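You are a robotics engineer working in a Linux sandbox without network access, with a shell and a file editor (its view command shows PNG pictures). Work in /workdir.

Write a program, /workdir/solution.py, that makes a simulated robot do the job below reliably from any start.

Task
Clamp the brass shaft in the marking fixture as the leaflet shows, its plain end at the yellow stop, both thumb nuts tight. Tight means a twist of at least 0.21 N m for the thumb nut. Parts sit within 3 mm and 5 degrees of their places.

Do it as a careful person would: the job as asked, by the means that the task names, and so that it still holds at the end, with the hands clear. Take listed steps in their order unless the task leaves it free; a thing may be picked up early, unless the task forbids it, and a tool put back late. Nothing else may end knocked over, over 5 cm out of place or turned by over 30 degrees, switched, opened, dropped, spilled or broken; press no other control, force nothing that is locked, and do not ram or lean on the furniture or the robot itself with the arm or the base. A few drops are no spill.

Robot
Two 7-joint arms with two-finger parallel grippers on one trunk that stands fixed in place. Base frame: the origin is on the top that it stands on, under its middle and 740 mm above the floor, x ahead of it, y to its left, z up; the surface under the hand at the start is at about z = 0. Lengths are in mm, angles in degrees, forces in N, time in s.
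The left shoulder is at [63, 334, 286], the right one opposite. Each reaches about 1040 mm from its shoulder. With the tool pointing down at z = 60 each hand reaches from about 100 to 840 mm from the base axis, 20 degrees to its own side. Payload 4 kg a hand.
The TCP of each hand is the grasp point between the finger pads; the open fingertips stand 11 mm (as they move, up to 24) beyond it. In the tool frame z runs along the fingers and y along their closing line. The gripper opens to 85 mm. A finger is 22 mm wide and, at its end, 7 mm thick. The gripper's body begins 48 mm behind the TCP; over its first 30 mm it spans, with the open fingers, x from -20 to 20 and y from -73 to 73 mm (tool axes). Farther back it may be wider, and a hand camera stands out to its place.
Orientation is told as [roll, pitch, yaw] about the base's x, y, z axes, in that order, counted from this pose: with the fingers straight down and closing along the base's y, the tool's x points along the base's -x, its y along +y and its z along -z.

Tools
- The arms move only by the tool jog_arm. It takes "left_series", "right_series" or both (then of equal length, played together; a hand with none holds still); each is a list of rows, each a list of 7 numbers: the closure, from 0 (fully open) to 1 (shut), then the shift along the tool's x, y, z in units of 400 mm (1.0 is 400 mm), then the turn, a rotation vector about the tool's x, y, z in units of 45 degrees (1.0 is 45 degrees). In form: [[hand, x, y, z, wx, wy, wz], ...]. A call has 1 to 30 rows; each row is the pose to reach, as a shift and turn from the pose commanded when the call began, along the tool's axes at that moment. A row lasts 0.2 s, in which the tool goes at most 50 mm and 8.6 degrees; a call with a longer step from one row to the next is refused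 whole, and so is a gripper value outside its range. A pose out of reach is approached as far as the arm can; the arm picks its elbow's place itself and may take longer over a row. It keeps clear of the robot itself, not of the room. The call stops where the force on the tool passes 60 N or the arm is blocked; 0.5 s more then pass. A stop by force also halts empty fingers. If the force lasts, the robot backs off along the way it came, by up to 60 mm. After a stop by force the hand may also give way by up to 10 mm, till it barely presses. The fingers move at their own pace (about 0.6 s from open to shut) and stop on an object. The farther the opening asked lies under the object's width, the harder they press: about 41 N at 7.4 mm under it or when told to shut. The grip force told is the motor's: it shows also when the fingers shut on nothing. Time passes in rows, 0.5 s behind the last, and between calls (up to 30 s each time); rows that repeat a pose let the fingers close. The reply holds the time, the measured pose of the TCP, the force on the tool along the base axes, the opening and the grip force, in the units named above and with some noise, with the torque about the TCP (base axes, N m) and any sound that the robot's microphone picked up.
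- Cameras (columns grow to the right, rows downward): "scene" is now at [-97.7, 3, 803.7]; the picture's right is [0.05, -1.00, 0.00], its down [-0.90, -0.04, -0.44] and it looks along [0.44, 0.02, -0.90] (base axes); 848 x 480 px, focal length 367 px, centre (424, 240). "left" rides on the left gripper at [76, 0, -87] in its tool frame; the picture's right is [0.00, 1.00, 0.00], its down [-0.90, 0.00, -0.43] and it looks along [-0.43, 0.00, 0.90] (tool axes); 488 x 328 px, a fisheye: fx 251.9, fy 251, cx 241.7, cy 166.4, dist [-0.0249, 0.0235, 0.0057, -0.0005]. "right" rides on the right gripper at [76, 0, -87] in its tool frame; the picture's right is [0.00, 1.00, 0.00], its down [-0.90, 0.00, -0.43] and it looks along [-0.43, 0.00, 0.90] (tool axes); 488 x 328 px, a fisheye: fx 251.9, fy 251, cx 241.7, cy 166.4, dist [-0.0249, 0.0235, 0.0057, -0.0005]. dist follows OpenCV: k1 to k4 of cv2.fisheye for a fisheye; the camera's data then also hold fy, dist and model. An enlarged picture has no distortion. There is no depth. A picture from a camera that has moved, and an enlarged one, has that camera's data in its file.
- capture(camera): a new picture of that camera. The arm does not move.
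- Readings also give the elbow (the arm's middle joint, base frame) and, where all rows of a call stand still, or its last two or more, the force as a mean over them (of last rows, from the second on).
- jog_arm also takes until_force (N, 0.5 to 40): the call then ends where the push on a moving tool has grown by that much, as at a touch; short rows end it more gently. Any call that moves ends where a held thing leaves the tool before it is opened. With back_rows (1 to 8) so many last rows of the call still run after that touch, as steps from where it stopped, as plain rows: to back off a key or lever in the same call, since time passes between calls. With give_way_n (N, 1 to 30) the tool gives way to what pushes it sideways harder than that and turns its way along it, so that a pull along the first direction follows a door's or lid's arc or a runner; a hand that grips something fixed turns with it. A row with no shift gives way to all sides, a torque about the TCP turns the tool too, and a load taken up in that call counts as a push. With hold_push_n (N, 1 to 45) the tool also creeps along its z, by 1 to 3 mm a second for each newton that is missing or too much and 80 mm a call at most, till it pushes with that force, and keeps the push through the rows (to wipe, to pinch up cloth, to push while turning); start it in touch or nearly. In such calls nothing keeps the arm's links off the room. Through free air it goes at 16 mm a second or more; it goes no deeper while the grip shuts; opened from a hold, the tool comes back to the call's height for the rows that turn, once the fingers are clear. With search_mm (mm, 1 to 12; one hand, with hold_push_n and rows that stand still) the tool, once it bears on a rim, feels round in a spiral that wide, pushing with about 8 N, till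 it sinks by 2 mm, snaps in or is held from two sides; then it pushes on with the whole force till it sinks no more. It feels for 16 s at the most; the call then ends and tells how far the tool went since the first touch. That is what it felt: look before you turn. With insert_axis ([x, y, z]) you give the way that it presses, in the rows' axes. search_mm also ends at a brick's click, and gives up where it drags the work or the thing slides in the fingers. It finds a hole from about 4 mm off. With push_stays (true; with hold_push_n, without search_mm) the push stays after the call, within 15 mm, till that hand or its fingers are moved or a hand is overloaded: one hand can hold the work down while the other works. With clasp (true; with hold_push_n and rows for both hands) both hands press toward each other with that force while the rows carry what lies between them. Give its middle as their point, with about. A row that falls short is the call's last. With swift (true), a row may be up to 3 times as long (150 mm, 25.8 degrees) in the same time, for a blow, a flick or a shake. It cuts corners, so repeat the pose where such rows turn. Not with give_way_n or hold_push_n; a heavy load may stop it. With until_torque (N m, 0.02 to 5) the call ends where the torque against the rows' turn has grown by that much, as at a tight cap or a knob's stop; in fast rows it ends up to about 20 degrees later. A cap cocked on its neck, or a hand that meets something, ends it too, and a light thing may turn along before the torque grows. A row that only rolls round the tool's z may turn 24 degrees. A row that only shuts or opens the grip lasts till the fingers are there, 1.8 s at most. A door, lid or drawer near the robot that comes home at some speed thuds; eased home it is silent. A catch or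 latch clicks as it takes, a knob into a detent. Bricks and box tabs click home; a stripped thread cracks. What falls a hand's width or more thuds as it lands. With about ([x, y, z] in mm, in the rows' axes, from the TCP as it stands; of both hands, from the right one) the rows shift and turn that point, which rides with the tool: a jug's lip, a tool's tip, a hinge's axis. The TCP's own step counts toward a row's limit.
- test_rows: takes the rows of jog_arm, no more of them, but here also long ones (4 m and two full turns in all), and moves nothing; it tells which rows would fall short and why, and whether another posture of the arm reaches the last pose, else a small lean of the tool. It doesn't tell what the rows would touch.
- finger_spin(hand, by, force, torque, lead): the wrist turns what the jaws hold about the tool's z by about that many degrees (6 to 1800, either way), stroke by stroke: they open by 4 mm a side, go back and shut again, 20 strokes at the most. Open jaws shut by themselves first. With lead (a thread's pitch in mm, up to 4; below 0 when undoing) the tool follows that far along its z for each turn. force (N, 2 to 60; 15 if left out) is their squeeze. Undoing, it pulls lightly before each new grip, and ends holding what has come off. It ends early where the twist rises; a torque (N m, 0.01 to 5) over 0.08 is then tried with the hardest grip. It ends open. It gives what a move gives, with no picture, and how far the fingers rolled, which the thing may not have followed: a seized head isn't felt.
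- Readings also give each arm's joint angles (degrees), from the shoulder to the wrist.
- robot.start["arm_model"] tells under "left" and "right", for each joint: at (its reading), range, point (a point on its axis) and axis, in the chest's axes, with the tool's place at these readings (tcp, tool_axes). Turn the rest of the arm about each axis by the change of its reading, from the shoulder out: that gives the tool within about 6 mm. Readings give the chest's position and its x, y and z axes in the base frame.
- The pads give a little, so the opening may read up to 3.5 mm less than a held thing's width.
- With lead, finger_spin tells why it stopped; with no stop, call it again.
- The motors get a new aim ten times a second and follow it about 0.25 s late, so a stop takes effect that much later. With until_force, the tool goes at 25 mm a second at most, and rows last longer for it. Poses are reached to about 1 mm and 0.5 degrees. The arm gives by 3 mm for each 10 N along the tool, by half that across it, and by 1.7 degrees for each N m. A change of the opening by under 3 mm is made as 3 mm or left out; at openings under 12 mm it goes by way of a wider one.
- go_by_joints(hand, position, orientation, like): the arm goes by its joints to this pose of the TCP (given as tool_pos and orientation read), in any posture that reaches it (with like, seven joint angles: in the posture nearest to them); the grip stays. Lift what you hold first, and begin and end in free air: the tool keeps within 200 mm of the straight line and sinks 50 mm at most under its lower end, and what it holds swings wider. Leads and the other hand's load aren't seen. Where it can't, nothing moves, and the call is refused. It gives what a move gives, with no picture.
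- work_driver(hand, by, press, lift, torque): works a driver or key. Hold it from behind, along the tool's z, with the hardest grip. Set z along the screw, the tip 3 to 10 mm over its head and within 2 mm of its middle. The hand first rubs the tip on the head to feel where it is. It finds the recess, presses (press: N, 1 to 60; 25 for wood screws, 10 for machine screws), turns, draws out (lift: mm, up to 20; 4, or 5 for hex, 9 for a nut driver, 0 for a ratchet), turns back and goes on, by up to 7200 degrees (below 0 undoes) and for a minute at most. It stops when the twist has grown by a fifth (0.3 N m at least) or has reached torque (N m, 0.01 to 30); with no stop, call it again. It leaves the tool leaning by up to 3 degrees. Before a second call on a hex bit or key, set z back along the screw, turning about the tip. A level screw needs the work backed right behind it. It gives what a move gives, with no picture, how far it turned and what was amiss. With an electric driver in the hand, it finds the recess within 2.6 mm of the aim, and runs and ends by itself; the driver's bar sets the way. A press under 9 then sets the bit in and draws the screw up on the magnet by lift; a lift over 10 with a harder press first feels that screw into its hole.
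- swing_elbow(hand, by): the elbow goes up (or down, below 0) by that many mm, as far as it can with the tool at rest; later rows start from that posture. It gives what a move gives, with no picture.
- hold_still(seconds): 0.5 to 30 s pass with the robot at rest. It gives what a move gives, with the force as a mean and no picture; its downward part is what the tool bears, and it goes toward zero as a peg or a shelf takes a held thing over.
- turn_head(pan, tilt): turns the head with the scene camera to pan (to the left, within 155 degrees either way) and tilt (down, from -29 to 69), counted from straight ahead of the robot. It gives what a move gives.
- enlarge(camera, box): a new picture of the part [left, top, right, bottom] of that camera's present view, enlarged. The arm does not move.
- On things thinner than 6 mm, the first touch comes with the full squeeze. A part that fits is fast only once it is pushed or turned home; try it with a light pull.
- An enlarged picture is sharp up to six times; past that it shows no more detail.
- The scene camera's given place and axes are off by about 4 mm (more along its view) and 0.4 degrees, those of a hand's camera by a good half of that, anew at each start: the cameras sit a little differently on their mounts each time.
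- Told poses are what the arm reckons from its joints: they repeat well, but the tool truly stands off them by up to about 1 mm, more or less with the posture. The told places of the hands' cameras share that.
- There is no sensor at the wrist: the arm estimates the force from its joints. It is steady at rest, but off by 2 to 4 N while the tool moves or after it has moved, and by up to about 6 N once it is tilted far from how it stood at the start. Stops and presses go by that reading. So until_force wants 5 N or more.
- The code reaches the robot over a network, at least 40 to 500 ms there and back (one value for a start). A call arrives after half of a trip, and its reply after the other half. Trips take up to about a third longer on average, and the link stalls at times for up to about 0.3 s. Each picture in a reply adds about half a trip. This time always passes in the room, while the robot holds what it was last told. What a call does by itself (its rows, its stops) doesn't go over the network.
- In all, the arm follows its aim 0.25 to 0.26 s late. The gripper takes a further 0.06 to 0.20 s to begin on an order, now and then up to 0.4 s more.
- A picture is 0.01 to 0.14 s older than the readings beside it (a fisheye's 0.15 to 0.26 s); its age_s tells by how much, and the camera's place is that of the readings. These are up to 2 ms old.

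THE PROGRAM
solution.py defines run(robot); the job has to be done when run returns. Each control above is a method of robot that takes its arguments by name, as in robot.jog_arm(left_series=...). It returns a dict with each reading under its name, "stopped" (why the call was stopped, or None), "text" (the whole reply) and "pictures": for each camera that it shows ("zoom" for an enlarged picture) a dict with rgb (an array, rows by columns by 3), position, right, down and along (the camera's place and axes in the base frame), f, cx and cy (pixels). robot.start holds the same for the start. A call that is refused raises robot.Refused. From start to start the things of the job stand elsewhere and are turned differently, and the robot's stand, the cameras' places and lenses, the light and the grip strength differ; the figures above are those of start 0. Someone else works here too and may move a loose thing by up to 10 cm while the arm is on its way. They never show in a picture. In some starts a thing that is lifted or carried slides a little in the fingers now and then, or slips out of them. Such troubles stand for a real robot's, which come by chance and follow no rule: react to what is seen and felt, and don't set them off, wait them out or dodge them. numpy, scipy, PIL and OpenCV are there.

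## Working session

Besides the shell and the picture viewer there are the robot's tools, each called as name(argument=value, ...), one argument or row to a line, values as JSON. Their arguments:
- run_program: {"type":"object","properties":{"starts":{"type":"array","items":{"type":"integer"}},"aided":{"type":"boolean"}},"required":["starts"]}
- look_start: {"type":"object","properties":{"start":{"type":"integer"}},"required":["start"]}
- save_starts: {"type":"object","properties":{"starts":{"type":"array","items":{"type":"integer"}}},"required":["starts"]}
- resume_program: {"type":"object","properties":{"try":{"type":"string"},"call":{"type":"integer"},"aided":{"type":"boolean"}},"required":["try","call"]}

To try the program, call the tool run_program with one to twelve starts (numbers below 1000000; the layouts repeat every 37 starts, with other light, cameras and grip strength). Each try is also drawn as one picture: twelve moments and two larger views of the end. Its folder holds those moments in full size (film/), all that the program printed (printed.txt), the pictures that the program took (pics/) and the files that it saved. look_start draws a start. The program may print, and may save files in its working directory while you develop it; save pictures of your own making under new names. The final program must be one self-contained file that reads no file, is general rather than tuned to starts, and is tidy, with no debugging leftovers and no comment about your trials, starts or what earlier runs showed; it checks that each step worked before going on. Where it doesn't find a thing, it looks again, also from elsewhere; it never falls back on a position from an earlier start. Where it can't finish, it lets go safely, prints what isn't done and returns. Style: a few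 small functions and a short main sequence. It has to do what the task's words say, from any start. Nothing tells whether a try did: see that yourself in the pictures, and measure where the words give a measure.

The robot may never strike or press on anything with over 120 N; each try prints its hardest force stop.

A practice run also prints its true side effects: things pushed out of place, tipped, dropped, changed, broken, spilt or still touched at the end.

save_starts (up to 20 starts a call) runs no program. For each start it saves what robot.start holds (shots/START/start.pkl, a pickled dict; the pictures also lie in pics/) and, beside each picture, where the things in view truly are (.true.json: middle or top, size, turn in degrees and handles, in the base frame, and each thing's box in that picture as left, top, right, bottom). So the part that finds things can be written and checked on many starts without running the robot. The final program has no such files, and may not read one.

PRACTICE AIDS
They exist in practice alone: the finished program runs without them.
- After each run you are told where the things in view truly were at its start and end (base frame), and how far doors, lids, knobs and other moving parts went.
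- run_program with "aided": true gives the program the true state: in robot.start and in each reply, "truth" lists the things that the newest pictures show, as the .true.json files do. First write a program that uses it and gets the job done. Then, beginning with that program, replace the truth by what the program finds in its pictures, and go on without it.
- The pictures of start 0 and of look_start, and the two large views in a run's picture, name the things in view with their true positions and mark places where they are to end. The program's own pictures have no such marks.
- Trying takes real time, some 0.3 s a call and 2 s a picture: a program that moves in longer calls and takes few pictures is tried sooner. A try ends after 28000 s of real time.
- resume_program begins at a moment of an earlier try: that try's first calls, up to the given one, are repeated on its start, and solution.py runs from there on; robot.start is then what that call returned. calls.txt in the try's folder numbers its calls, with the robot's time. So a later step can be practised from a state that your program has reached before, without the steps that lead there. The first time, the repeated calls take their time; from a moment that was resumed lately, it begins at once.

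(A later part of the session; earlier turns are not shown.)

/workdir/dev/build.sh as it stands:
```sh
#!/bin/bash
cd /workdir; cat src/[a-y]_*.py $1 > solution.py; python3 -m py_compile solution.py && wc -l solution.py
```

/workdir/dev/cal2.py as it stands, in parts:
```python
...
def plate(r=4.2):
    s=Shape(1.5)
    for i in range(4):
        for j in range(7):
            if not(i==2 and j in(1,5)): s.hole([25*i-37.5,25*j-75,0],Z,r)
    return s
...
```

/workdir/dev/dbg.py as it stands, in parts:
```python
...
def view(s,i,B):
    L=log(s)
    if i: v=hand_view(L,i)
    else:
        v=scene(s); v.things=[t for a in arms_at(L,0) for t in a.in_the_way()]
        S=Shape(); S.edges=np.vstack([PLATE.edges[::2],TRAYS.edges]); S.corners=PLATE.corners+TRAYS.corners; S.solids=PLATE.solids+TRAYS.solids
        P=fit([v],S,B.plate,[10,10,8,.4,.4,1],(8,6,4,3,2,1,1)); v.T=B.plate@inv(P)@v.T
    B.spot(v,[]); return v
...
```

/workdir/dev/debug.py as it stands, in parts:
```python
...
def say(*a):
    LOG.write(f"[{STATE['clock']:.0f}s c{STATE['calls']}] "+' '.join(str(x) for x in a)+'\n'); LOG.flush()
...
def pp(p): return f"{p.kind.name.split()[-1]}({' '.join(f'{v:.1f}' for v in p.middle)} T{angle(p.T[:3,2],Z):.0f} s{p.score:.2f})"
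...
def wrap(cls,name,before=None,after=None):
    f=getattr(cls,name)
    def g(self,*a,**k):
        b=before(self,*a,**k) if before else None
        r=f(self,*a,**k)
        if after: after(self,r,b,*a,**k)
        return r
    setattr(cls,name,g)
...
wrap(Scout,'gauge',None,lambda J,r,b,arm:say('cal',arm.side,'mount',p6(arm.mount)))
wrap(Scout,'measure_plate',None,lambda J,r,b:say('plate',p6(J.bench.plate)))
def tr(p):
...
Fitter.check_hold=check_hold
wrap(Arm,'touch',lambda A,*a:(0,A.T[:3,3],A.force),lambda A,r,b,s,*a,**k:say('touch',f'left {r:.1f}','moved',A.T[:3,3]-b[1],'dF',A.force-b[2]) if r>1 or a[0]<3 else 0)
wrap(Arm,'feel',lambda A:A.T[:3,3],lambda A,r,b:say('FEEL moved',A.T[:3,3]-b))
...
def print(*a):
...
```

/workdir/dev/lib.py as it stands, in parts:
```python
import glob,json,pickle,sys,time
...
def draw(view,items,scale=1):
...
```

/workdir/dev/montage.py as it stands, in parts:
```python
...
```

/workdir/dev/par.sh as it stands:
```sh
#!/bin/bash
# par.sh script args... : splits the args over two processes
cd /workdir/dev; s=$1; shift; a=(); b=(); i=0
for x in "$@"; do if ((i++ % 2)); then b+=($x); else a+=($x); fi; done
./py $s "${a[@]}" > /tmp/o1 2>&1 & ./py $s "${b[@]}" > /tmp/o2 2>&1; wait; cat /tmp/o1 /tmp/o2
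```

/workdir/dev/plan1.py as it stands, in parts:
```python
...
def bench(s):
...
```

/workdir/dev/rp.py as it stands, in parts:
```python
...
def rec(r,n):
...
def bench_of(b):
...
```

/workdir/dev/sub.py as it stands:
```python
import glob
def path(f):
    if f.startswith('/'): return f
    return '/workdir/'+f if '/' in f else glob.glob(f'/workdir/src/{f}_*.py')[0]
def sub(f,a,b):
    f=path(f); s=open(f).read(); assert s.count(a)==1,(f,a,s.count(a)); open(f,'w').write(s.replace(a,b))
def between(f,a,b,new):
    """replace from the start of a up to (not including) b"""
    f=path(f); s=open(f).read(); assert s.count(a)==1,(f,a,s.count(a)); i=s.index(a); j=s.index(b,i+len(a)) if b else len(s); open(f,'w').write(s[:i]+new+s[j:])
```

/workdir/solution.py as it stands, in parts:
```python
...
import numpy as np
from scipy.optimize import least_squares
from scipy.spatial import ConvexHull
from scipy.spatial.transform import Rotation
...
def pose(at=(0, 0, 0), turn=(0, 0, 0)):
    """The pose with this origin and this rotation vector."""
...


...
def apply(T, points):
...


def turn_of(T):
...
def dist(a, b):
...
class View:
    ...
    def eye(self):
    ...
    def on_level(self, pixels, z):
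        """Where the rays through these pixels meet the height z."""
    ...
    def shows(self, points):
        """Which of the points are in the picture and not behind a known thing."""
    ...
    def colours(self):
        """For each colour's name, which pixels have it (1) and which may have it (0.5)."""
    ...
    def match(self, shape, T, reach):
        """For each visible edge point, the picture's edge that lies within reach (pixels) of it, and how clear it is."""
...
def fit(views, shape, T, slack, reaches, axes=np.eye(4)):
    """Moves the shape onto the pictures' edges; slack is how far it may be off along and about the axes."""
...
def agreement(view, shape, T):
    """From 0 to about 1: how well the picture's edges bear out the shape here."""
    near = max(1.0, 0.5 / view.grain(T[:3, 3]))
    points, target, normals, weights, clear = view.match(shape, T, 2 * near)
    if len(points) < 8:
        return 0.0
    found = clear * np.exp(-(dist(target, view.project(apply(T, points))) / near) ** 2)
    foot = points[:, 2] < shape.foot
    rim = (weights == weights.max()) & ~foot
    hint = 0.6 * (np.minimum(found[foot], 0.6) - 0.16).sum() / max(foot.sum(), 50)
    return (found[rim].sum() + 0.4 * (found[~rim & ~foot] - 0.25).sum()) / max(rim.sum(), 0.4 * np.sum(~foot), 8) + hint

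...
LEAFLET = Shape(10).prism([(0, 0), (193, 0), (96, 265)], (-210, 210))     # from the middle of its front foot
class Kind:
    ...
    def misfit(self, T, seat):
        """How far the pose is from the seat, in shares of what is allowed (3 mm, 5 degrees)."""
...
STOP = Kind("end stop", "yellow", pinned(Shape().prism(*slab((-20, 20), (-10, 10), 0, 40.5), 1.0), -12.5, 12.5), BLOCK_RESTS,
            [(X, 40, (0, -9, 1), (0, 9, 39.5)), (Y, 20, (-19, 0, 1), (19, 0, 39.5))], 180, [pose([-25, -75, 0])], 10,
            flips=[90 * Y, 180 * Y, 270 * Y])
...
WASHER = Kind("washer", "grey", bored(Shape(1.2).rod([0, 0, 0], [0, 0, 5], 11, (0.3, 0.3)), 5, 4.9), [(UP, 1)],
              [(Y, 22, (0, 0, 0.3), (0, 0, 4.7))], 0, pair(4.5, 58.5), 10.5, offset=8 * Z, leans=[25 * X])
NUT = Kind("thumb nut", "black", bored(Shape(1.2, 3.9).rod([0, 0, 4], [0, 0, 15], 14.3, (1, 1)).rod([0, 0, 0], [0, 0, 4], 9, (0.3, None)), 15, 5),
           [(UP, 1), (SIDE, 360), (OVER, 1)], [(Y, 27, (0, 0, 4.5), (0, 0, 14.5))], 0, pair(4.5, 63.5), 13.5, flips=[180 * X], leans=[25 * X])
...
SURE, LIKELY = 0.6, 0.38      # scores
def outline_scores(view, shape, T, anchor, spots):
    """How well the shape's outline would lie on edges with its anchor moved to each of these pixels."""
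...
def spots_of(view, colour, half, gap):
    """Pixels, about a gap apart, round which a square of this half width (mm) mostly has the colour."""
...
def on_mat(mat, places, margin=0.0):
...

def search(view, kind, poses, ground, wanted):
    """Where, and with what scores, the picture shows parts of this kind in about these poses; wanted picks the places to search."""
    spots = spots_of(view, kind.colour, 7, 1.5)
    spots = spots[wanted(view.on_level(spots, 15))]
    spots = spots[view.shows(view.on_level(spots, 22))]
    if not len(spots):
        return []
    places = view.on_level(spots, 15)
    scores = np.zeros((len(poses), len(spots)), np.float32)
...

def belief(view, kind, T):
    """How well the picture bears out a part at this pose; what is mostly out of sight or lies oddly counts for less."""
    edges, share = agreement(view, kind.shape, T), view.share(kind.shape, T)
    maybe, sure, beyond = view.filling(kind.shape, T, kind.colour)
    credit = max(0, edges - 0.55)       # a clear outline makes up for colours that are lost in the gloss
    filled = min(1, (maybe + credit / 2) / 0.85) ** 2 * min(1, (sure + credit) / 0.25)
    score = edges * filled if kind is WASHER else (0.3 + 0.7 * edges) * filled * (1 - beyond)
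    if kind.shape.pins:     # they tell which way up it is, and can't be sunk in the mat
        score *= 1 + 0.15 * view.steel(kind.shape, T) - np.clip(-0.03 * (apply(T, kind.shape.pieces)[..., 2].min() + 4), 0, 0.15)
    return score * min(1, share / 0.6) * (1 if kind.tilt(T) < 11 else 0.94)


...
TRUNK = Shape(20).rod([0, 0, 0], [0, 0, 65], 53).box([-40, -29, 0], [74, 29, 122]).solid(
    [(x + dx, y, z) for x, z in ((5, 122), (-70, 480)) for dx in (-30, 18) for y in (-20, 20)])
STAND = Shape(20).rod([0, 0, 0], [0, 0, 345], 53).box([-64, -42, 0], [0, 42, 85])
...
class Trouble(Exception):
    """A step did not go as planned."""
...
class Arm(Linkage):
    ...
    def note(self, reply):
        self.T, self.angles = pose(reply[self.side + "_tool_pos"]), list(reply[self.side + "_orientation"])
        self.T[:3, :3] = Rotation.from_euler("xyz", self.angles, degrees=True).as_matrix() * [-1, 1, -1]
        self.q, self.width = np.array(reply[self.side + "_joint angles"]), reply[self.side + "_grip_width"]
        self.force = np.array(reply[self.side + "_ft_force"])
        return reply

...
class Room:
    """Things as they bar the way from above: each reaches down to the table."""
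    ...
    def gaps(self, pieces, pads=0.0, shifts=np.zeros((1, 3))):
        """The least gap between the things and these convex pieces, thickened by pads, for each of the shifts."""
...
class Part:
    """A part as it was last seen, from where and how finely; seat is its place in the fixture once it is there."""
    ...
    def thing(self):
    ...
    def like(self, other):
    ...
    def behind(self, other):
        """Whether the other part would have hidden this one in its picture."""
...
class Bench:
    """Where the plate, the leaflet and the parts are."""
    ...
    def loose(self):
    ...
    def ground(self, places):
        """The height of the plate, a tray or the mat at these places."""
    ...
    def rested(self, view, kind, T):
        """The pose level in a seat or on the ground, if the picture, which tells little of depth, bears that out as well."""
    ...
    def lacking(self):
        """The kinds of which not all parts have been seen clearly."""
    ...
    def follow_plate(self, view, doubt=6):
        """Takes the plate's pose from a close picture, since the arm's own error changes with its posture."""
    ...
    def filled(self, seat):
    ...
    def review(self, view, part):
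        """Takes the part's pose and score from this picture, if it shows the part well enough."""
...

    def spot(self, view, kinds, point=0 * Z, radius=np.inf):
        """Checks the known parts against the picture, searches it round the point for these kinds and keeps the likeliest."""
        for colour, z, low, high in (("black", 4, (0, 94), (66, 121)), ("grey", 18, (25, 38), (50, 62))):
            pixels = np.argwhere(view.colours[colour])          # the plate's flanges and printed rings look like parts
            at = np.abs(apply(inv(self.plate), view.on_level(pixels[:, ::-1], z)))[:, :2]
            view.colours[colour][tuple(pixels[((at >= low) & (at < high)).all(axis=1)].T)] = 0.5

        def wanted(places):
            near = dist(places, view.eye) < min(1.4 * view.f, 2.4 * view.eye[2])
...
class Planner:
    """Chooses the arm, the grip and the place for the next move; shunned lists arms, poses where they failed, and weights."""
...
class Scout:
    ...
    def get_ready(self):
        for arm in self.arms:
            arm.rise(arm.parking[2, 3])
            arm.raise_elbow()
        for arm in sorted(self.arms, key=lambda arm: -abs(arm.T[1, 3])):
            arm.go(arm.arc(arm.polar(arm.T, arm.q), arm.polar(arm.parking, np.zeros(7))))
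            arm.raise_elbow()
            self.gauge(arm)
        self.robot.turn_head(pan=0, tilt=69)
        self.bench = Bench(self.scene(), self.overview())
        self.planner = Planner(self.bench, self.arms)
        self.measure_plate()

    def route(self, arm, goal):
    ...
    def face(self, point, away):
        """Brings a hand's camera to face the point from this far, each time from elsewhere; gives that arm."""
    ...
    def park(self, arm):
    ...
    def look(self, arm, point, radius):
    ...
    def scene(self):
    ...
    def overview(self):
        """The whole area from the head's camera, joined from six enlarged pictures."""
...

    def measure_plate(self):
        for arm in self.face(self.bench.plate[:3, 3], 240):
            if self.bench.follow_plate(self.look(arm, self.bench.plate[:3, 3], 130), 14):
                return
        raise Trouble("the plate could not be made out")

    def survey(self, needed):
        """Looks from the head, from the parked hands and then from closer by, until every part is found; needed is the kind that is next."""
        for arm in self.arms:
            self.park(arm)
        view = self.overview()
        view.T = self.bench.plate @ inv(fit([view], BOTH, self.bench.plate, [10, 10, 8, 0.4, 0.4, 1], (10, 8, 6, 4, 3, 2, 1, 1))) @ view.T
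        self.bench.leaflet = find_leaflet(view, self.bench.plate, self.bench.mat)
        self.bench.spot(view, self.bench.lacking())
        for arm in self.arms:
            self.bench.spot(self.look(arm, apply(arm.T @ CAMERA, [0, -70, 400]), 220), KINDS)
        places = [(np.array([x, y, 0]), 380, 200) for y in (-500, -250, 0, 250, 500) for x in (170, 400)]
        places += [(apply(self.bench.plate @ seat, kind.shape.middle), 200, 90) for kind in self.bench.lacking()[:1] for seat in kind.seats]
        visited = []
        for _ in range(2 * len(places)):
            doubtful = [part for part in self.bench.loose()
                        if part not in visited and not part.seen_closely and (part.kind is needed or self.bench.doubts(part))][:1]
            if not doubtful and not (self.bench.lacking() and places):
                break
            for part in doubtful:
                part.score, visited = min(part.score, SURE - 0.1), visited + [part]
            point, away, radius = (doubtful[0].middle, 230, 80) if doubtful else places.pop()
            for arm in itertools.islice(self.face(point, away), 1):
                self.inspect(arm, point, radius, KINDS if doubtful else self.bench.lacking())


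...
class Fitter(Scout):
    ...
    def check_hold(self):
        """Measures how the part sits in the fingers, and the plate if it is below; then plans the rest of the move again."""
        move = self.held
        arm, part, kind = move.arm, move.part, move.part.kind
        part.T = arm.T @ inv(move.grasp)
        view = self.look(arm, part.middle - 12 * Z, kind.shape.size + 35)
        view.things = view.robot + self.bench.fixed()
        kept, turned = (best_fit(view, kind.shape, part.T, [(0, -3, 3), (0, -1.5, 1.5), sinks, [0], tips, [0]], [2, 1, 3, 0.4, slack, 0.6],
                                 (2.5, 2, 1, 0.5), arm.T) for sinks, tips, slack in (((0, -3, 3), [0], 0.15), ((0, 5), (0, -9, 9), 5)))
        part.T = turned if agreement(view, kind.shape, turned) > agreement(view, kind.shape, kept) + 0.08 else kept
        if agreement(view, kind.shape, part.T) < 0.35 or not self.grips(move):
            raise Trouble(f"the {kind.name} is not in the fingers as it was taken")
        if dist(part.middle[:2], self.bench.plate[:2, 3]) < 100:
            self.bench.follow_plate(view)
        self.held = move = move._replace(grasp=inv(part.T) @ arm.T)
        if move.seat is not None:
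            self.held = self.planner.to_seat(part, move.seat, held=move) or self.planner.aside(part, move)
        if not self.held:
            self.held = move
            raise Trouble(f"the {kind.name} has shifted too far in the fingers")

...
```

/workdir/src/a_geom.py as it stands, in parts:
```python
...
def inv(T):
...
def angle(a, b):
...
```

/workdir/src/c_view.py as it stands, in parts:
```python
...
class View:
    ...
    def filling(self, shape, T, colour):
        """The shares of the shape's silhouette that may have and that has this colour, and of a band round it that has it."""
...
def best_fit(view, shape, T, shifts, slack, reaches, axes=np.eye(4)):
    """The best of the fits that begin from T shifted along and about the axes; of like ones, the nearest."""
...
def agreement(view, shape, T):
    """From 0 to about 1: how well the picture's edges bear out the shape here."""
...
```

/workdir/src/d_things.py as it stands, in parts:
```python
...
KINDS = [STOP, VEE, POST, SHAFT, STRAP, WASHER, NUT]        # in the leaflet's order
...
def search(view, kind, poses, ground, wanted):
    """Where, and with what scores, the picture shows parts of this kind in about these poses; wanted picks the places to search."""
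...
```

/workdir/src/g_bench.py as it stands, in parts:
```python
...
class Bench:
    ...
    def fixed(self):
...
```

```bash
cd /workdir; grep -E "c46[0-9]\]" runs/039_start32/log.txt | cut -c1-330; grep -E "^ *46[3-7]" runs/039_start32/calls.txt | cut -c1-300; dev/py dev/montage.py /tmp/m.png 3 0.8 runs/039_start32/v06[678]*.jpg runs/039_start33/v01[234]*.jpg; grep -h "  grip" runs/03[4-9]*/log.txt | grep -E "> 14 " | sed -E 's/.*grip//' | awk '{print}' | sort -t'[' -k3 | tail -70 | cut -c1-90
```

```text
[695s c463] settle 4 [-0.7 -0.  -1.1] 0.4
[699s c465] touch left 1.7 moved [ 1.  -0.3 -9.7] dF [-0.3 -0.3  5.5]
[700s c466] jog_arm stopped: stopped in row 1 (right hand): the force on the tool passed its limit at 60 N (the readings are from after the stop); the commanded pose is now the measured one |  [161.4, 557.9, 330.1] [271.2, -374.1, 31.1]
[700s c466]   grip 38 -> 14 w 21.2 moved [-1.4  4.3  1.6] dF [-0.3 -0.1 -5.7]
[702s c469] v068_hold slip (-1.1 1.4 -0.1 | 0.0 0.1 -0.1) a1.06 w21.2 plate (0.0 0.0 0.0 | 0.0 0.0 0.0) washer(274.4 -374.8 54.3 T1 s1.06) seat right w22 c0.6 L8/8 TRUE[-0.4  1.8 -0.3]T0
[702s c469] took w 21.2
463 694.7 s jog_arm
464 696.9 s jog_arm
465 698.6 s jog_arm
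466 699.7 s jog_arm
467 700.9 s jog_arm
 38 -> 14 w 21.8 moved [ 0.  -0.1  0.1] dF [-0.2  0.1  0.2]
 38 -> 14 w 22.0 moved [0.1 0.2 0.5] dF [-0.2  1.1  1.3]
 38 -> 14 w 22.1 moved [0.1 0.  0.2] dF [-0.2 -0.1  0. ]
 38 -> 14 w 22.0 moved [ 0.1 -0.1  0.5] dF [-0.2 -0.1  0.1]
 38 -> 14 w 21.5 moved [-0.1  0.1  0.1] dF [-0.2 -0.4 -0.5]
 38 -> 14 w 22.0 moved [0.2 0.1 1. ] dF [-0.3  0.2 -0.1]
 38 -> 14 w 21.5 moved [ 0.1 -0.7  1.2] dF [-0.3  1.4  5.8]
 38 -> 14 w 21.2 moved [-1.4  4.3  1.6] dF [-0.3 -0.1 -5.7]
 38 -> 14 w 22.0 moved [0.  0.1 0.1] dF [-0.3 -0.3  0. ]
 38 -> 14 w 21.8 moved [ 0.1  0.3 -0.1] dF [-0.3 -2.1 -1.3]
 38 -> 14 w 21.1 moved [-0.5  0.  -0.1] dF [-0.4  0.2 -0.8]
 38 -> 14 w 22.1 moved [ 0.4 -0.3  1.1] dF [-0.4  0.5  2.8]
 28 -> 14 w 21.9 moved [-0.1 -0.4  0.5] dF [-0.4  0.6  2.6]
 38 -> 14 w 21.8 moved [-0.1  0.1 -0.1] dF [-0.4  0.7  0.6]
 38 -> 14 w 22.1 moved [ 0.   0.  -0.1] dF [-0.4 -0.1  0.2]
 38 -> 14 w 21.8 moved [-0.1  0.  -0.1] dF [-0.4 -0.2 -0.1]
 28 -> 14 w 22.0 moved [ 0.  -0.1  0. ] dF [-0.4 -0.3  0.3]
 38 -> 14 w 21.5 moved [ 0.2 -0.1  0.7] dF [-0.4 -0.7  0.5]
 38 -> 14 w 21.1 moved [ 0.9 -0.7  1.5] dF [-0.4 -1.   1.5]
 38 -> 14 w 22.0 moved [-0.1  0.1  0.2] dF [-0.5  0.2  0.2]
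 38 -> 14 w 21.8 moved [0.  0.  0.1] dF [-0.5  0.4  0.2]
 32 -> 14 w 21.7 moved [ 0.  -0.1  0.7] dF [-0.5  0.5  1.9]
 38 -> 14 w 22.0 moved [ 0.1 -0.1 -0.1] dF [-0.5 -0.1 -0.2]
 38 -> 14 w 21.9 moved [-0.8 -0.9  1.4] dF [-0.5 -0.2  1.7]
 38 -> 14 w 21.8 moved [0.  0.4 0.4] dF [-0.5 -0.3  0.2]
 32 -> 14 w 21.5 moved [ 0.5 -0.5  0.7] dF [-0.5 -1.4  1.1]
 38 -> 14 w 22.0 moved [0.  0.  0.1] dF [-0.6  0.6 -0.4]
 38 -> 14 w 21.8 moved [0. 0. 0.] dF [-0.6 -0.5 -0.5]
 28 -> 14 w 21.2 moved [-0.1  0.   0.3] dF [-0.6 -0.6 -0.6]
 38 -> 14 w 21.4 moved [-0.6 -0.2  1.5] dF [-0.7  0.   0.4]
 38 -> 14 w 21.5 moved [ 0.3 -0.4  1.2] dF [-0.7 -1.1  2.7]
 38 -> 14 w 21.8 moved [-0.2 -1.   1.1] dF [-0.7 -1.2  1. ]
 38 -> 14 w 21.9 moved [-0.2  0.   0.1] dF [-0.9  0.1  0. ]
 38 -> 14 w 21.4 moved [ 0.5 -0.2  1.2] dF [-0.9  1.5  2.5]
 38 -> 14 w 21.6 moved [0.  0.1 1.3] dF [-1.  -0.4  2.5]
 38 -> 14 w 21.2 moved [0.2 0.1 1.4] dF [-1.1 -0.2  3. ]
 38 -> 14 w 21.6 moved [-0.4 -0.6  1.2] dF [-1.2  1.4  2.9]
 38 -> 14 w 21.5 moved [0.5 0.  1.2] dF [-1.2  1.6  6. ]
 38 -> 14 w 21.2 moved [0.7 0.4 1.3] dF [-1.2 -0.1  4.3]
 38 -> 14 w 21.2 moved [-0.7 -1.3  1.1] dF [-1.2 -1.9  3.6]
 38 -> 14 w 21.8 moved [-0.6 -1.1  1.6] dF [-1.4 -0.8  1.4]
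 38 -> 14 w 21.6 moved [ 0.  -0.4  1.5] dF [-1.4 -2.9  4.1]
 38 -> 14 w 21.8 moved [ 0.  -0.1  0.1] dF [-1.5  0.4  0.2]
 38 -> 14 w 21.1 moved [-0.3 -1.   1.3] dF [-1.7 -2.6  3.2]
 38 -> 14 w 21.6 moved [-0.5 -0.3  1.1] dF [-2.1 -0.1  1.4]
 32 -> 14 w 21.5 moved [-1.1  0.6  0.3] dF [-2.6  1.2 -0.1]
 38 -> 14 w 21.8 moved [ 0.1 -0.1  0.3] dF [0.  0.  0.1]
 38 -> 14 w 22.0 moved [0.1 0.  0.1] dF [0.  0.2 0.1]
 38 -> 14 w 22.0 moved [-0.1  0.1  0. ] dF [0.  0.2 0.6]
 38 -> 14 w 21.6 moved [ 0.1 -0.6  1.5] dF [0.  1.  2.7]
 38 -> 14 w 22.0 moved [-0.1  0.1 -0.2] dF [0. 0. 0.]
 38 -> 14 w 21.3 moved [ 0.1  0.  -0.1] dF [0.1 0.  0.2]
 38 -> 14 w 21.9 moved [0. 0. 0.] dF [0.1 0.  0.2]
 38 -> 14 w 22.0 moved [ 0.2 -0.4  0.7] dF [0.1 0.  0.5]
 38 -> 14 w 22.0 moved [0.1 0.2 0.3] dF [0.1 0.1 0.2]
 38 -> 14 w 21.9 moved [ 0.1 -0.1 -0.1] dF [0.1 0.2 0. ]
 38 -> 14 w 22.0 moved [0.  0.1 0.1] dF [0.1 0.2 0.4]
 32 -> 14 w 21.2 moved [0.3 0.1 0.8] dF [0.1 0.2 2.1]
 38 -> 14 w 22.0 moved [ 0.3 -0.3  1.5] dF [0.1 0.5 2.6]
 38 -> 14 w 22.0 moved [0.1 0.1 0. ] dF [0.2 0.1 0. ]
 38 -> 14 w 21.9 moved [-0.1  0.  -0.1] dF [0.2 0.2 0. ]
 38 -> 14 w 22.0 moved [0.1 0.  1.1] dF [0.2 1.1 1. ]
 38 -> 14 w 21.9 moved [0.  0.  0.2] dF [0.3 0.3 0.1]
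 38 -> 14 w 22.0 moved [0.  0.  0.1] dF [0.5 0.  0.1]
 28 -> 14 w 21.5 moved [ 0.8 -0.2  0.5] dF [0.6 0.5 2.1]
 38 -> 14 w 22.0 moved [ 0.2 -0.5  1.6] dF [1.  0.3 4.3]
 38 -> 14 w 21.6 moved [0.3 0.2 1.2] dF [1.1 0.2 5. ]
 38 -> 14 w 22.0 moved [ 0.6 -0.1  1. ] dF [1.3 1.3 1. ]
 38 -> 14 w 22.1 moved [ 1.8 -0.3  1.4] dF [1.4 0.8 3.1]
 38 -> 14 w 21.1 moved [ 0.4 -0.1  1.2] dF [2.3 1.4 1.8]
```

View /tmp/m.png

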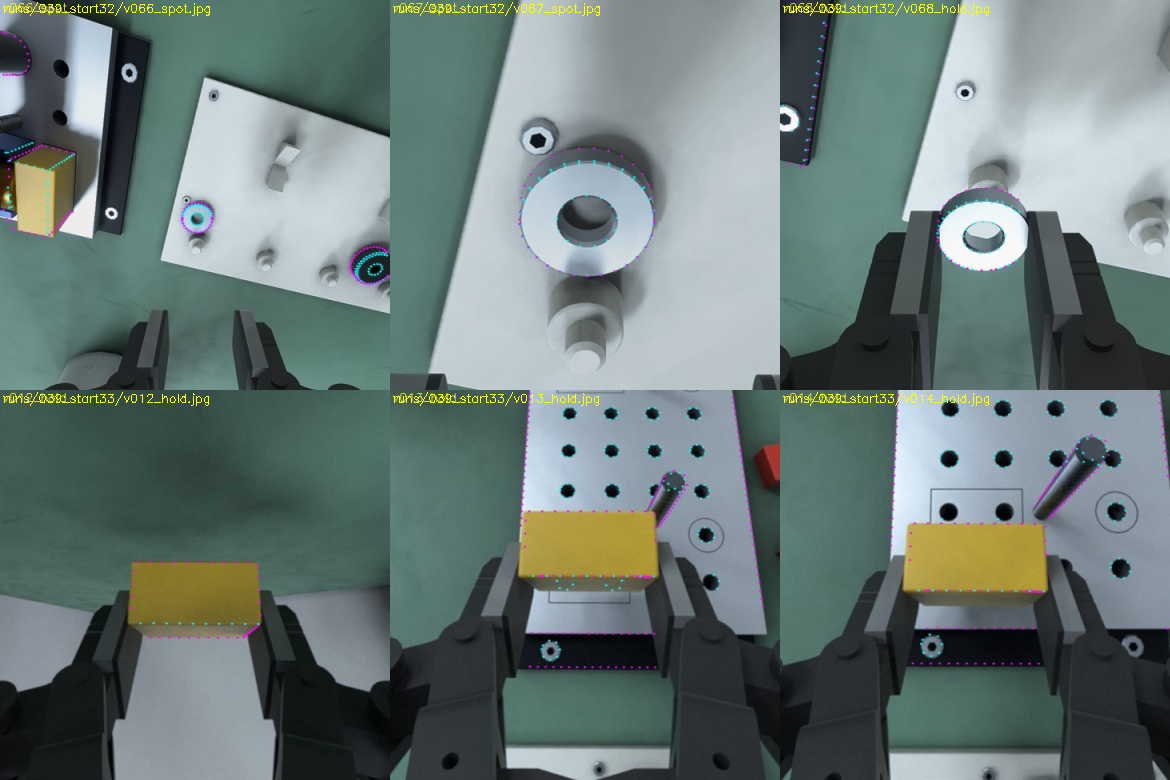

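```bash
cd /workdir; cat > dev/hold3.py <<'E'
from rp import *
import re
np.set_printoptions(precision=1)
for r in sys.argv[1:]:
    for l in open(f'/workdir/runs/{r}/log.txt'):
        m=re.search(r'v(\d+)_hold slip \([^|]*\| (\S+) (\S+) (\S+)\).* (\w+)\([^)]* T(\d+) s.*TRUE\[[^]]*\]T(\d+)',l)
        if not m: continue
        n,sy,name,tm,tt=int(m[1]),float(m[3]),m[5],int(m[6]),int(m[7])
        if abs(sy)<3 and (abs(tm-tt)<5 or name=='shaft'): continue
        D,arms,v=rec(r,n); B=bench_of(D['before']); kind=KINDS[D['kind']]; arm=arms[D['side']=='right']; T=arm.T@inv(D['grasp']); v.things=v.robot+B.fixed()
        F=[best_fit(v,kind.shape,T,[(0,-3,3),(0,-1.5,1.5),sinks,[0],tips,[0]],[2,1,3,.4,slack,.6],(2.5,2,1,.5),arm.T) for sinks,tips,slack in (((0,-3,3),[0],.15),((0,5),(0,-9,9),5))]
        print(r,n,name,'true',tt,'|',' | '.join(f'T{angle(f[:3,2],Z):.0f} a{agreement(v,kind.shape,f):.2f} fill{np.round(v.filling(kind.shape,f,kind.colour),2).tolist()}' for f in F),flush=True)
E
dev/par.sh hold3.py $(cd runs; ls -d 034_* 036_* 037_* 038_* 039_*) | sort -k3,3 -s
```

```text
036_start20 23 block true 0 | T7 a0.40 fill[1.0, 1.0, 0.0] | T3 a0.60 fill[0.99, 0.99, 0.0]
038_start27 114 nut true 90 | T90 a0.54 fill[0.91, 0.91, 0.19] | T80 a0.61 fill[0.91, 0.91, 0.17]
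038_start27 115 nut true 10 | T0 a0.65 fill[0.9, 0.87, 0.1] | T1 a0.66 fill[0.9, 0.87, 0.11]
037_start15 81 nut true 180 | T0 a0.17 fill[0.99, 0.15, 0.09] | T7 a0.25 fill[1.0, 0.09, 0.13]
038_start26 94 nut true 14 | T0 a0.39 fill[0.91, 0.67, 0.17] | T13 a0.84 fill[1.0, 0.73, 0.17]
039_start36 70 nut true 6 | T0 a0.67 fill[1.0, 0.74, 0.05] | T6 a0.78 fill[1.0, 0.73, 0.07]
038_start28 37 post true 1 | T1 a0.82 fill[1.0, 0.5, 0.36] | T5 a0.92 fill[0.99, 0.49, 0.31]
038_start28 39 post true 5 | T0 a0.94 fill[1.0, 0.81, 0.3] | T0 a0.93 fill[1.0, 0.81, 0.31]
039_start31 89 shaft true 9 | T90 a0.69 fill[0.87, 0.87, 0.0] | T95 a0.82 fill[0.91, 0.91, 0.01]
034_start16 54 shaft true 1 | T90 a0.73 fill[1.0, 1.0, 0.07] | T85 a0.76 fill[1.0, 1.0, 0.21]
039_start31 14 stop true 0 | T0 a0.76 fill[0.99, 0.99, 0.01] | T9 a0.86 fill[1.0, 1.0, 0.18]
039_start31 25 stop true 0 | T0 a0.71 fill[1.0, 1.0, 0.0] | T2 a0.82 fill[1.0, 1.0, 0.0]
039_start31 35 stop true 1 | T0 a0.88 fill[0.96, 0.96, 0.02] | T4 a0.92 fill[0.96, 0.96, 0.04]
039_start33 13 stop true 0 | T0 a0.63 fill[0.94, 0.94, 0.01] | T8 a0.85 fill[1.0, 1.0, 0.08]
039_start33 14 stop true 8 | T0 a0.85 fill[1.0, 1.0, 0.12] | T0 a0.85 fill[1.0, 1.0, 0.12]
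039_start33 15 stop true 9 | T0 a0.85 fill[1.0, 1.0, 0.16] | T0 a0.84 fill[1.0, 1.0, 0.16]
039_start33 16 stop true 8 | T0 a0.82 fill[1.0, 1.0, 0.17] | T0 a0.82 fill[1.0, 1.0, 0.17]
039_start33 17 stop true 9 | T0 a0.82 fill[1.0, 1.0, 0.23] | T0 a0.81 fill[1.0, 1.0, 0.23]
039_start33 18 stop true 9 | T0 a0.80 fill[1.0, 1.0, 0.2] | T0 a0.80 fill[1.0, 1.0, 0.2]
039_start33 19 stop true 10 | T1 a0.85 fill[1.0, 1.0, 0.24] | T0 a0.85 fill[1.0, 1.0, 0.24]
039_start32 7 stop true 90 | T96 a1.01 fill[0.94, 0.94, 0.05] | T96 a1.01 fill[0.94, 0.94, 0.06]
039_start32 8 stop true 8 | T0 a0.92 fill[0.94, 0.94, 0.0] | T2 a0.94 fill[0.94, 0.94, 0.0]
039_start32 9 stop true 8 | T0 a1.04 fill[0.95, 0.95, 0.02] | T1 a1.03 fill[0.94, 0.94, 0.01]
039_start32 52 strap true 4 | T1 a0.51 fill[0.97, 0.94, 0.01] | T4 a0.80 fill[1.0, 0.97, 0.02]
038_start22 66 washer true 25 | T7 a0.76 fill[0.66, 0.66, 0.88] | T25 a0.94 fill[0.67, 0.67, 0.91]
038_start26 88 washer true 28 | T10 a0.55 fill[0.78, 0.78, 0.48] | T28 a0.94 fill[0.81, 0.81, 0.45]
039_start34 103 washer true 28 | T7 a0.72 fill[0.91, 0.91, 0.86] | T25 a0.90 fill[0.91, 0.91, 0.87]
039_start34 104 washer true 4 | T0 a0.92 fill[0.15, 0.15, 0.43] | T7 a1.02 fill[0.15, 0.15, 0.43]
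```

```bash
cd /workdir; dev/py - <<'E'
from sub import *
sub('j','''        part.T = turned if agreement(view, kind.shape, turned) > agreement(view, kind.shape, kept) + 0.08 else kept
''','''        lead = 0.25 if kind is STOP else 0.1        # the stop's plain faces tell little of its tilt
        part.T = turned if agreement(view, kind.shape, turned) > agreement(view, kind.shape, kept) + lead else kept
''')
sub('i','''        self.robot.turn_head(pan=0, tilt=69)
        self.bench = Bench(self.scene(), self.overview())
        self.planner = Planner(self.bench, self.arms)
        self.measure_plate()
''','''        if not any(map(self.find_bench, (0, 10, -10))):
            raise Trouble("the plate and the leaflet could not be made out")
''')
between('i','    def measure_plate(self):','    def survey(','''    def find_bench(self, pan):
        """Finds the plate, the mat and the leaflet with the head at this pan; gives whether a hand's camera bears out the plate."""
        for arm in self.arms:
            self.park(arm)
        self.robot.turn_head(pan=pan, tilt=69)
        try:
            self.bench = Bench(self.scene(), self.overview())
        except (ValueError, cv2.error):         # one of them is not in the picture
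            return False
        self.planner, middle = Planner(self.bench, self.arms), self.bench.plate[:3, 3]
        return any(self.bench.follow_plate(self.look(arm, middle, 130), 14) for arm in self.face(middle, 240))

''')
sub('/workdir/dev/debug.py',"wrap(Scout,'measure_plate',None,lambda J,r,b:say(","wrap(Scout,'find_bench',None,lambda J,r,b,pan:say(")
s=open(path('a')).read()
open(path('a'),'w').write('''"""Clamps the brass shaft in the marking fixture, in the leaflet's order.

Parts are found by fitting models of their edges to enlarged pictures. Each is taken by the arm that suits it, measured
again in the fingers, let into its seat by touch and looked at afterwards. A part that lies badly is first set aside
upright; one that is lost on the way is searched for again. The thumb nuts are run down until they resist the twist.
"""
'''+s)
E
dev/build.sh src/z_main.py; python3 - <<'E'
import ast,re,collections
s=open('/workdir/solution.py').read(); t=ast.parse(s)
defs=[n.name for n in ast.walk(t) if isinstance(n,(ast.FunctionDef,ast.ClassDef))]+[x.id for n in t.body if isinstance(n,ast.Assign) for tg in n.targets for x in ast.walk(tg) if isinstance(x,ast.Name)]+[a.asname or a.name for n in t.body if isinstance(n,(ast.Import,ast.ImportFrom)) for a in n.names]
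use=collections.Counter([n.id for n in ast.walk(t) if isinstance(n,ast.Name) and isinstance(n.ctx,ast.Load)]+[n.attr for n in ast.walk(t) if isinstance(n,ast.Attribute) and isinstance(n.ctx,ast.Load)])
print('unused',[d for d in defs if not use[d] and d[:2]!='__'])
print('attrs',{n.attr for n in ast.walk(t) if isinstance(n,ast.Attribute) and isinstance(n.ctx,ast.Store) and not use[n.attr]})
for f in ast.walk(t):
    if isinstance(f,ast.FunctionDef):
        st={n.id for n in ast.walk(f) if isinstance(n,ast.Name) and isinstance(n.ctx,ast.Store)}|{a.arg for a in f.args.args}; ld={n.id for n in ast.walk(f) if isinstance(n,ast.Name) and isinstance(n.ctx,ast.Load)}
        if st-ld-{'_','self'}: print(f.name,st-ld)
        if f.end_lineno-f.lineno>24: print('long',f.name,f.end_lineno-f.lineno)
L=s.splitlines(); print(collections.Counter(len(l)//10*10 for l in L if len(l)>=120))
print([l for l in L if re.search(r'\bstart \d|trial|debug|TODO|earlier',l)])
E
grep -n -B3 -A1 "^# -----" solution.py | grep -c '^[0-9]*-$'
```

```text
1681 solution.py
unused ['run', 'least_squares']
attrs {'force'}
agreement {'normals'}
long search 35
long spot 29
Counter({120: 60, 130: 28, 140: 19})
[]
34
```

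```bash
cd /workdir; cp -r src old/src_c11b; cat > dev/reg.py <<'E'
from rp import *
import hashlib
out=[]
for r,ns in (('039_start34',(1,2,3,5,6,20,40,60,101,102)),('037_start13',(40,44)),('039_start33',(4,5,9))):
    for n in ns:
        f=glob.glob(f'/workdir/runs/{r}/v{n:03d}_spot.pkl')
        if not f: continue
        D,arms,v=rec(r,n); B=bench_of(D['before']); B.spot(v,[KINDS[k] for k in D['kinds']],*D['near'])
        out.append(' '.join(pp(p)+str(p.seat is None) for p in B.parts))
print(len(out),hashlib.md5('\n'.join(out).encode()).hexdigest())
E
dev/py dev/reg.py; dev/py - <<'E'
from sub import *
sub('a','from scipy.optimize import least_squares\n','')
sub('f','''        self.force = np.array(reply[self.side + "_ft_force"])\n''','')
sub('c','points, target, normals, weights, clear = view.match(shape, T, 2 * near)','points, target, _, weights, clear = view.match(shape, T, 2 * near)')
sub('/workdir/dev/debug.py',"wrap(Arm,'touch'","wrap(Arm,'note',None,lambda A,r,b,reply:setattr(A,'force',np.array(reply[A.side+'_ft_force'])))\nwrap(Arm,'touch'")
between('g','    def spot(self, view, kinds',None,'''    def discount_plate(self, view):
        """Marks the colours of the plate's flanges and printed rings as unsure, since they look like parts."""
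        for colour, z, low, high in (("black", 4, (0, 94), (66, 121)), ("grey", 18, (25, 38), (50, 62))):
            pixels = np.argwhere(view.colours[colour])
            at = np.abs(apply(inv(self.plate), view.on_level(pixels[:, ::-1], z)))[:, :2]
            view.colours[colour][tuple(pixels[((at >= low) & (at < high)).all(axis=1)].T)] = 0.5

    def finds(self, view, kind, point, radius):
        """The parts of this kind that the picture may show round the point."""
        def wanted(places):
            near = dist(places, view.eye) < min(1.4 * view.f, 2.4 * view.eye[2])
            return near & on_mat(self.mat, places, 10) & (dist(places[:, :2], point[:2]) < radius)
        poses = kind.lying + kind.leaning * (kind in self.lacking())
        found = [Part(kind, self.rested(view, kind, T), score - 0.02, view)
                 for score, T in search(view, kind, poses, self.ground, wanted) if score > LIKELY]
        walls = Room([thing for thing in view.things if thing[0] in (TRUNK, STAND, LEAFLET)])
        return [part for part in found if walls.gaps(apply(part.T, kind.shape.pieces), -4.0)[0] > 0]

    def keep_likeliest(self, parts):
        """Keeps those of the parts that are neither one too many nor a likelier one seen twice."""
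        self.parts = []
        for part in sorted(parts, key=lambda p: (p.seat is None, -p.score)):
            rivals, seats = sum(p.kind is part.kind for p in self.parts), part.kind.seats
            spare = all(map(self.filled, seats)) or rivals >= len(seats) + 2 * (part.score > SURE + 0.1)
            double = any(part.like(other) and (part.behind(other) or other.behind(part)) for other in self.loose())
            if part.seat is not None or part.score > LIKELY and not spare and not double:
                self.parts.append(part)

    def note_seated(self):
        """Counts as fitted what was seen from close by in its seat; a nut counts only once it is tight."""
        for part in self.loose():
            for seat in part.kind.seats if part.seen_closely and part.kind is not NUT else ():
                if not self.filled(seat) and part.kind.misfit(part.T, self.plate @ seat) < 0.8:
                    part.seat, part.T = seat, self.plate @ seat

    def spot(self, view, kinds, point=0 * Z, radius=np.inf):
        """Checks the known parts and the open seats against the picture and searches it round the point for these kinds."""
        self.discount_plate(view)
        guesses = [Part(kind, self.plate @ seat, 0, view) for kind in kinds for seat in kind.seats if not self.filled(seat)]
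        for part in self.loose() + guesses:
            self.review(view, part)
        unclear = [part.kind for part in self.loose() if part.eye == view.eye and part.score < SURE]
        kinds = [kind for kind in KINDS if kind in kinds + unclear and not all(map(self.filled, kind.seats))]
        view.things, self.last_view = view.robot + self.fixed(), view
        found = [part for kind in kinds for part in self.finds(view, kind, point, radius)]
        self.keep_likeliest(self.parts + found + [part for part in guesses if part.score > SURE])
        self.note_seated()


''')
between('d','def search(view, kind, poses','def belief(','''def placed(view, kind, rest, pixel, ground):
    """The pose of a part that rests like this on the ground and shows its middle at this pixel."""
    height = apply(rest, kind.shape.middle)[2]
    level = ground(view.on_level(pixel, height + 8))
    return pose(view.on_level(pixel, level + height) - Z * height) @ rest


def unlike(poses, order):
    """Of the poses' numbers in this order, the first two for each tilt that are well turned against each other."""
    chosen = []
    for i in order:
        alike = [j for j in chosen if poses[i][2, :3] @ poses[j][2, :3] > 0.999]
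        if len(alike) < 2 and all(abs(turn_of(poses[i] @ inv(poses[j]))[2]) > 40 for j in alike):
            chosen.append(i)
    return chosen


def best_guess(view, kind, guesses):
    """The score and the pose of the best fit that begins from one of the guesses."""
    fits = [fit([view], kind.shape, T, [5, 5, 5, 4, 4, 10], (4, 3, 3, 2, 2, 1, 1)) for T in guesses]
    fits = [max(fits, key=lambda T: belief(view, kind, T))]
    if view.T[2, 3] < 350:      # from this near it shows whether it lies on something
        fits.append(fit([view], kind.shape, fits[0], [12, 12, 12, 4, 4, 10], (2, 2, 1, 1)))
    score, T = max(((belief(view, kind, T), T) for T in fits), key=lambda f: f[0])
    aslant = kind in (WASHER, NUT) and abs(T[2, 2]) < 0.96 and angle(view.eye - T[:3, 3], Z) > 47
    return score * (0.7 if aslant else 1), T        # from far aside, the trays' edges look like small tipped parts


def search(view, kind, poses, ground, wanted):
    """Scores and poses of the parts of this kind that the picture shows in about these poses, at the wanted places."""
    spots = spots_of(view, kind.colour, 7, 1.5)
    spots = spots[wanted(view.on_level(spots, 15))]
    spots = spots[view.shows(view.on_level(spots, 22))]
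    if not len(spots):
        return []
    places, scores, found = view.on_level(spots, 15), np.zeros((len(poses), len(spots)), np.float32), []
    cells = np.unique((places[:, :2] - places[:, :2].min(axis=0)) // (view.T[2, 3] / 7), axis=0, return_inverse=True)[1].ravel()
    for cell, (i, rest) in itertools.product(np.unique(cells), enumerate(poses)):
        T = placed(view, kind, rest, spots[cells == cell].mean(axis=0), ground)
        scores[i, cells == cell] = outline_scores(view, kind.shape, T, apply(T, kind.shape.middle), spots[cells == cell])
    while len(found) < 10 and scores.max() > 0.3 and sum(score > SURE for score, _ in found) <= len(kind.seats):
        away = dist(places, places[scores.max(axis=0).argmax()])
        near = np.where(away < 0.7 * kind.shape.size, scores, 0)
        good = [i for i in unlike(poses, np.argsort(-near.max(axis=1))) if near[i].max() > 0.7 * near.max()]
        found.append(best_guess(view, kind, [placed(view, kind, poses[i], spots[near[i].argmax()], ground) for i in good]))
        scores[:, away < max(13, 0.7 * kind.shape.size)] = 0
    return found


''')
E
dev/py dev/reg.py; dev/build.sh src/z_main.py; cp solution.py /tmp/before_wrap.py; cd src; grep -n '.\{131,\}' *.py
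```

```text
15 d228fc45f4307684ef2dfa12d443812d
15 d228fc45f4307684ef2dfa12d443812d
1707 solution.py
c_view.py:76:        masks = {"green": mat, "red": ((hue < 20) | (hue > 340)) * (bright > 0.12) * np.select([full > 0.3, full > 0.12], [1, 0.5]),
c_view.py:78:                 "black": black * np.where(bright < np.where(mat, 0.05, 0.26), 1, 0.5), "grey": ~mat & (full < 0.3) & (bright > 0.17)}
c_view.py:140:            clear *= np.maximum(cv2.remap(self.painted[shape.paint], pixels, None, cv2.INTER_NEAREST), np.where(points[:, 2:] < shape.foot, 1, 0.25))
c_view.py:166:        return np.array([[p["f"], 0, p["cx"] - 0.5], [0, p["f"], p["cy"] - 0.5], [0, 0, 1]]) @ frame(eye, p["down"], p["along"])[:3, :3].T
c_view.py:195:    fits = [fit([view], shape, about @ pose(s[:3], s[3:]) @ inv(about) @ T, slack, reaches, axes) for s in itertools.product(*shifts)]
d_things.py:63:        self.lying, self.leaning = ([pose(turn=Z * a) @ self.grounded(tilt) for tilt, span in tilts for a in np.arange(0, span, 200 / shape.size)]
d_things.py:106:VEE = Kind("vee block", "blue", pinned(Shape().prism(VEE_OUTLINE, (-10, 10), 0.7, [(0, 1, 2, 3, 4), (0, 1, 4, 5, 6)]), -12.5, 12.5),
d_things.py:109:POST = Kind("heel post", "black", pinned(Shape(1.5).rod([0, 0, 0], [0, 0, 43.5], 9, (1, 1)), 0), [(UP, 1), (SIDE, 360), (OVER, 1)],
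d_things.py:120:NUT = Kind("thumb nut", "black", bored(Shape(1.2, 3.9).rod([0, 0, 4], [0, 0, 15], 14.3, (1, 1)).rod([0, 0, 0], [0, 0, 4], 9, (0.3, None)), 15, 5),
d_things.py:121:           [(UP, 1), (SIDE, 360), (OVER, 1)], [(Y, 27, (0, 0, 4.5), (0, 0, 14.5))], 0, pair(4.5, 63.5), 13.5, flips=[180 * X], leans=[25 * X])
e_hand.py:29:        shape.prism([(-11, z - 37.5), (11, z - 37.5)] + corner + [(-x, h) for x, h in corner[::-1]], sorted((s * y, s * (y + 6.6))), 0)
f_arm.py:53:        return q + np.degrees(change) / np.maximum(1, np.abs(change).max(axis=-1, keepdims=True) / 0.7), dist(miss[..., 0], 0) * 300
f_arm.py:105:        return beads([(p[1], p[3], 52), (p[3], p[5], 48), (p[5], apply(T, [0, 0, -110]), 44), (apply(T, [70, 0, -120]), T[:3, 3], 40)])
f_arm.py:216:                self.note(self.robot.go_by_joints(hand=self.side, position=self.T[:3, 3].tolist(), orientation=self.angles, like=best.tolist()))
g_bench.py:4:                        for up, gap in zip(np.radians(range(0, 90, 15)), (5, 15, 15, 15, 30, 30)) for a in np.radians(range(0, 360, gap))])
g_bench.py:93:        if gap < (3.5 if kind in (WASHER, NUT) else -7) or gap < 7 and agreement(view, kind.shape, R) > agreement(view, kind.shape, T) - 0.07:
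g_bench.py:99:        return [kind for kind in KINDS if sum(p.kind is kind and (p.score >= SURE or p.seat is not None) for p in self.parts) < len(kind.seats)]
h_plan.py:21:            dx, dz = (g.reshape(-1, 1) for g in np.meshgrid(np.r_[across, -across[1:]], np.arange(z.min() + 2, z.max() + 9, min(fine, 3))))
h_plan.py:27:            found.append(Grip(width, T, shifts, off / 20 + np.abs(dx[good, 0]) / 30 - 0.8 * np.log(cover[good].sum(axis=1) / min(len(patch), 120))))
h_plan.py:45:        walls = [(TABLE, self.bench.plate), (WALL, pose(X * self.bench.mat[:, 0].max()))] + [(STAND, pose(arm.foot)) for arm in self.arms]
h_plan.py:50:        lean, cant = np.degrees(np.arccos(np.clip(-tools[..., 2, 2], -1, 1))), np.degrees(np.arcsin(np.clip(np.abs(tools[..., 2, 1]), 0, 1)))
h_plan.py:58:            cost += weight * (other is arm) * (dist(tools[..., :2, 3], T[:2, 3]) < 60) * (1 + 4 * np.exp(-(turns(tools, T) / 30) ** 2))
h_plan.py:158:                    move = Move(limit, arm, part, grip.width, ends[-1][0][which[-1][k]], pose(grip.shifts[k]) @ grip.T, goals[which[0][k]], None)
h_plan.py:188:        tools = np.array([frame(apply(T, part.kind.shape.middle) + 30 * (Z + T[:3, 2]), side * np.cross(Z, T[:3, 2]), -Z - 1.3 * T[:3, 2])
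h_plan.py:204:        handy = np.any([(np.abs(dist(grid, arm.foot) - 465) < 175) & (abs(dist(middle, arm.foot) - 490) < 190) for arm in self.arms], axis=0)
h_plan.py:222:            near = sorted((other for other in self.bench.parts if other is not part and other in loose and away(other) < 90), key=away)
i_look.py:93:        return from_above([self.robot.enlarge(camera="scene", box=box)["pictures"]["zoom"] for box in boxes], self.in_the_way(), *AREA)
i_look.py:107:        """Finds the plate, the mat and the leaflet with the head at this pan; gives whether a hand's camera bears out the plate."""
i_look.py:119:        """Looks from the head, from the parked hands and then from closer by, until every part is found; needed is the kind that is next."""
i_look.py:123:        view.T = self.bench.plate @ inv(fit([view], BOTH, self.bench.plate, [10, 10, 8, 0.4, 0.4, 1], (10, 8, 6, 4, 3, 2, 1, 1))) @ view.T
i_look.py:129:        places += [(apply(self.bench.plate @ seat, kind.shape.middle), 200, 90) for kind in self.bench.lacking()[:1] for seat in kind.seats]
j_work.py:4:TWISTS = 0.25, 0.3      # N m, both with a margin over the 0.21 asked for; the lesser is for a weak grip that slips on a nut that is down
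j_work.py:44:        if move.part.kind is NUT and dist(move.start[:2, 3], move.goal[:2, 3]) < 3 and move.seat is not None:       # on its stud already
j_work.py:50:        self.held = move._replace(grasp=move.grasp @ pose(apply(inv(tool), arm.T[:3, 3]) * [1, 0, 1]))      # the fingers centre it
j_work.py:66:        kept, turned = (best_fit(view, kind.shape, part.T, [(0, -3, 3), (0, -1.5, 1.5), sinks, [0], tips, [0]], [2, 1, 3, 0.4, slack, 0.6],
j_work.py:67:                                 (2.5, 2, 1, 0.5), arm.T) for sinks, tips, slack in (((0, -3, 3), [0], 0.15), ((0, 5), (0, -9, 9), 5)))
j_work.py:168:        """After a failed step: sets down what is held, lifts the hands clear and forgets where that part is, or where any loose part is."""
```

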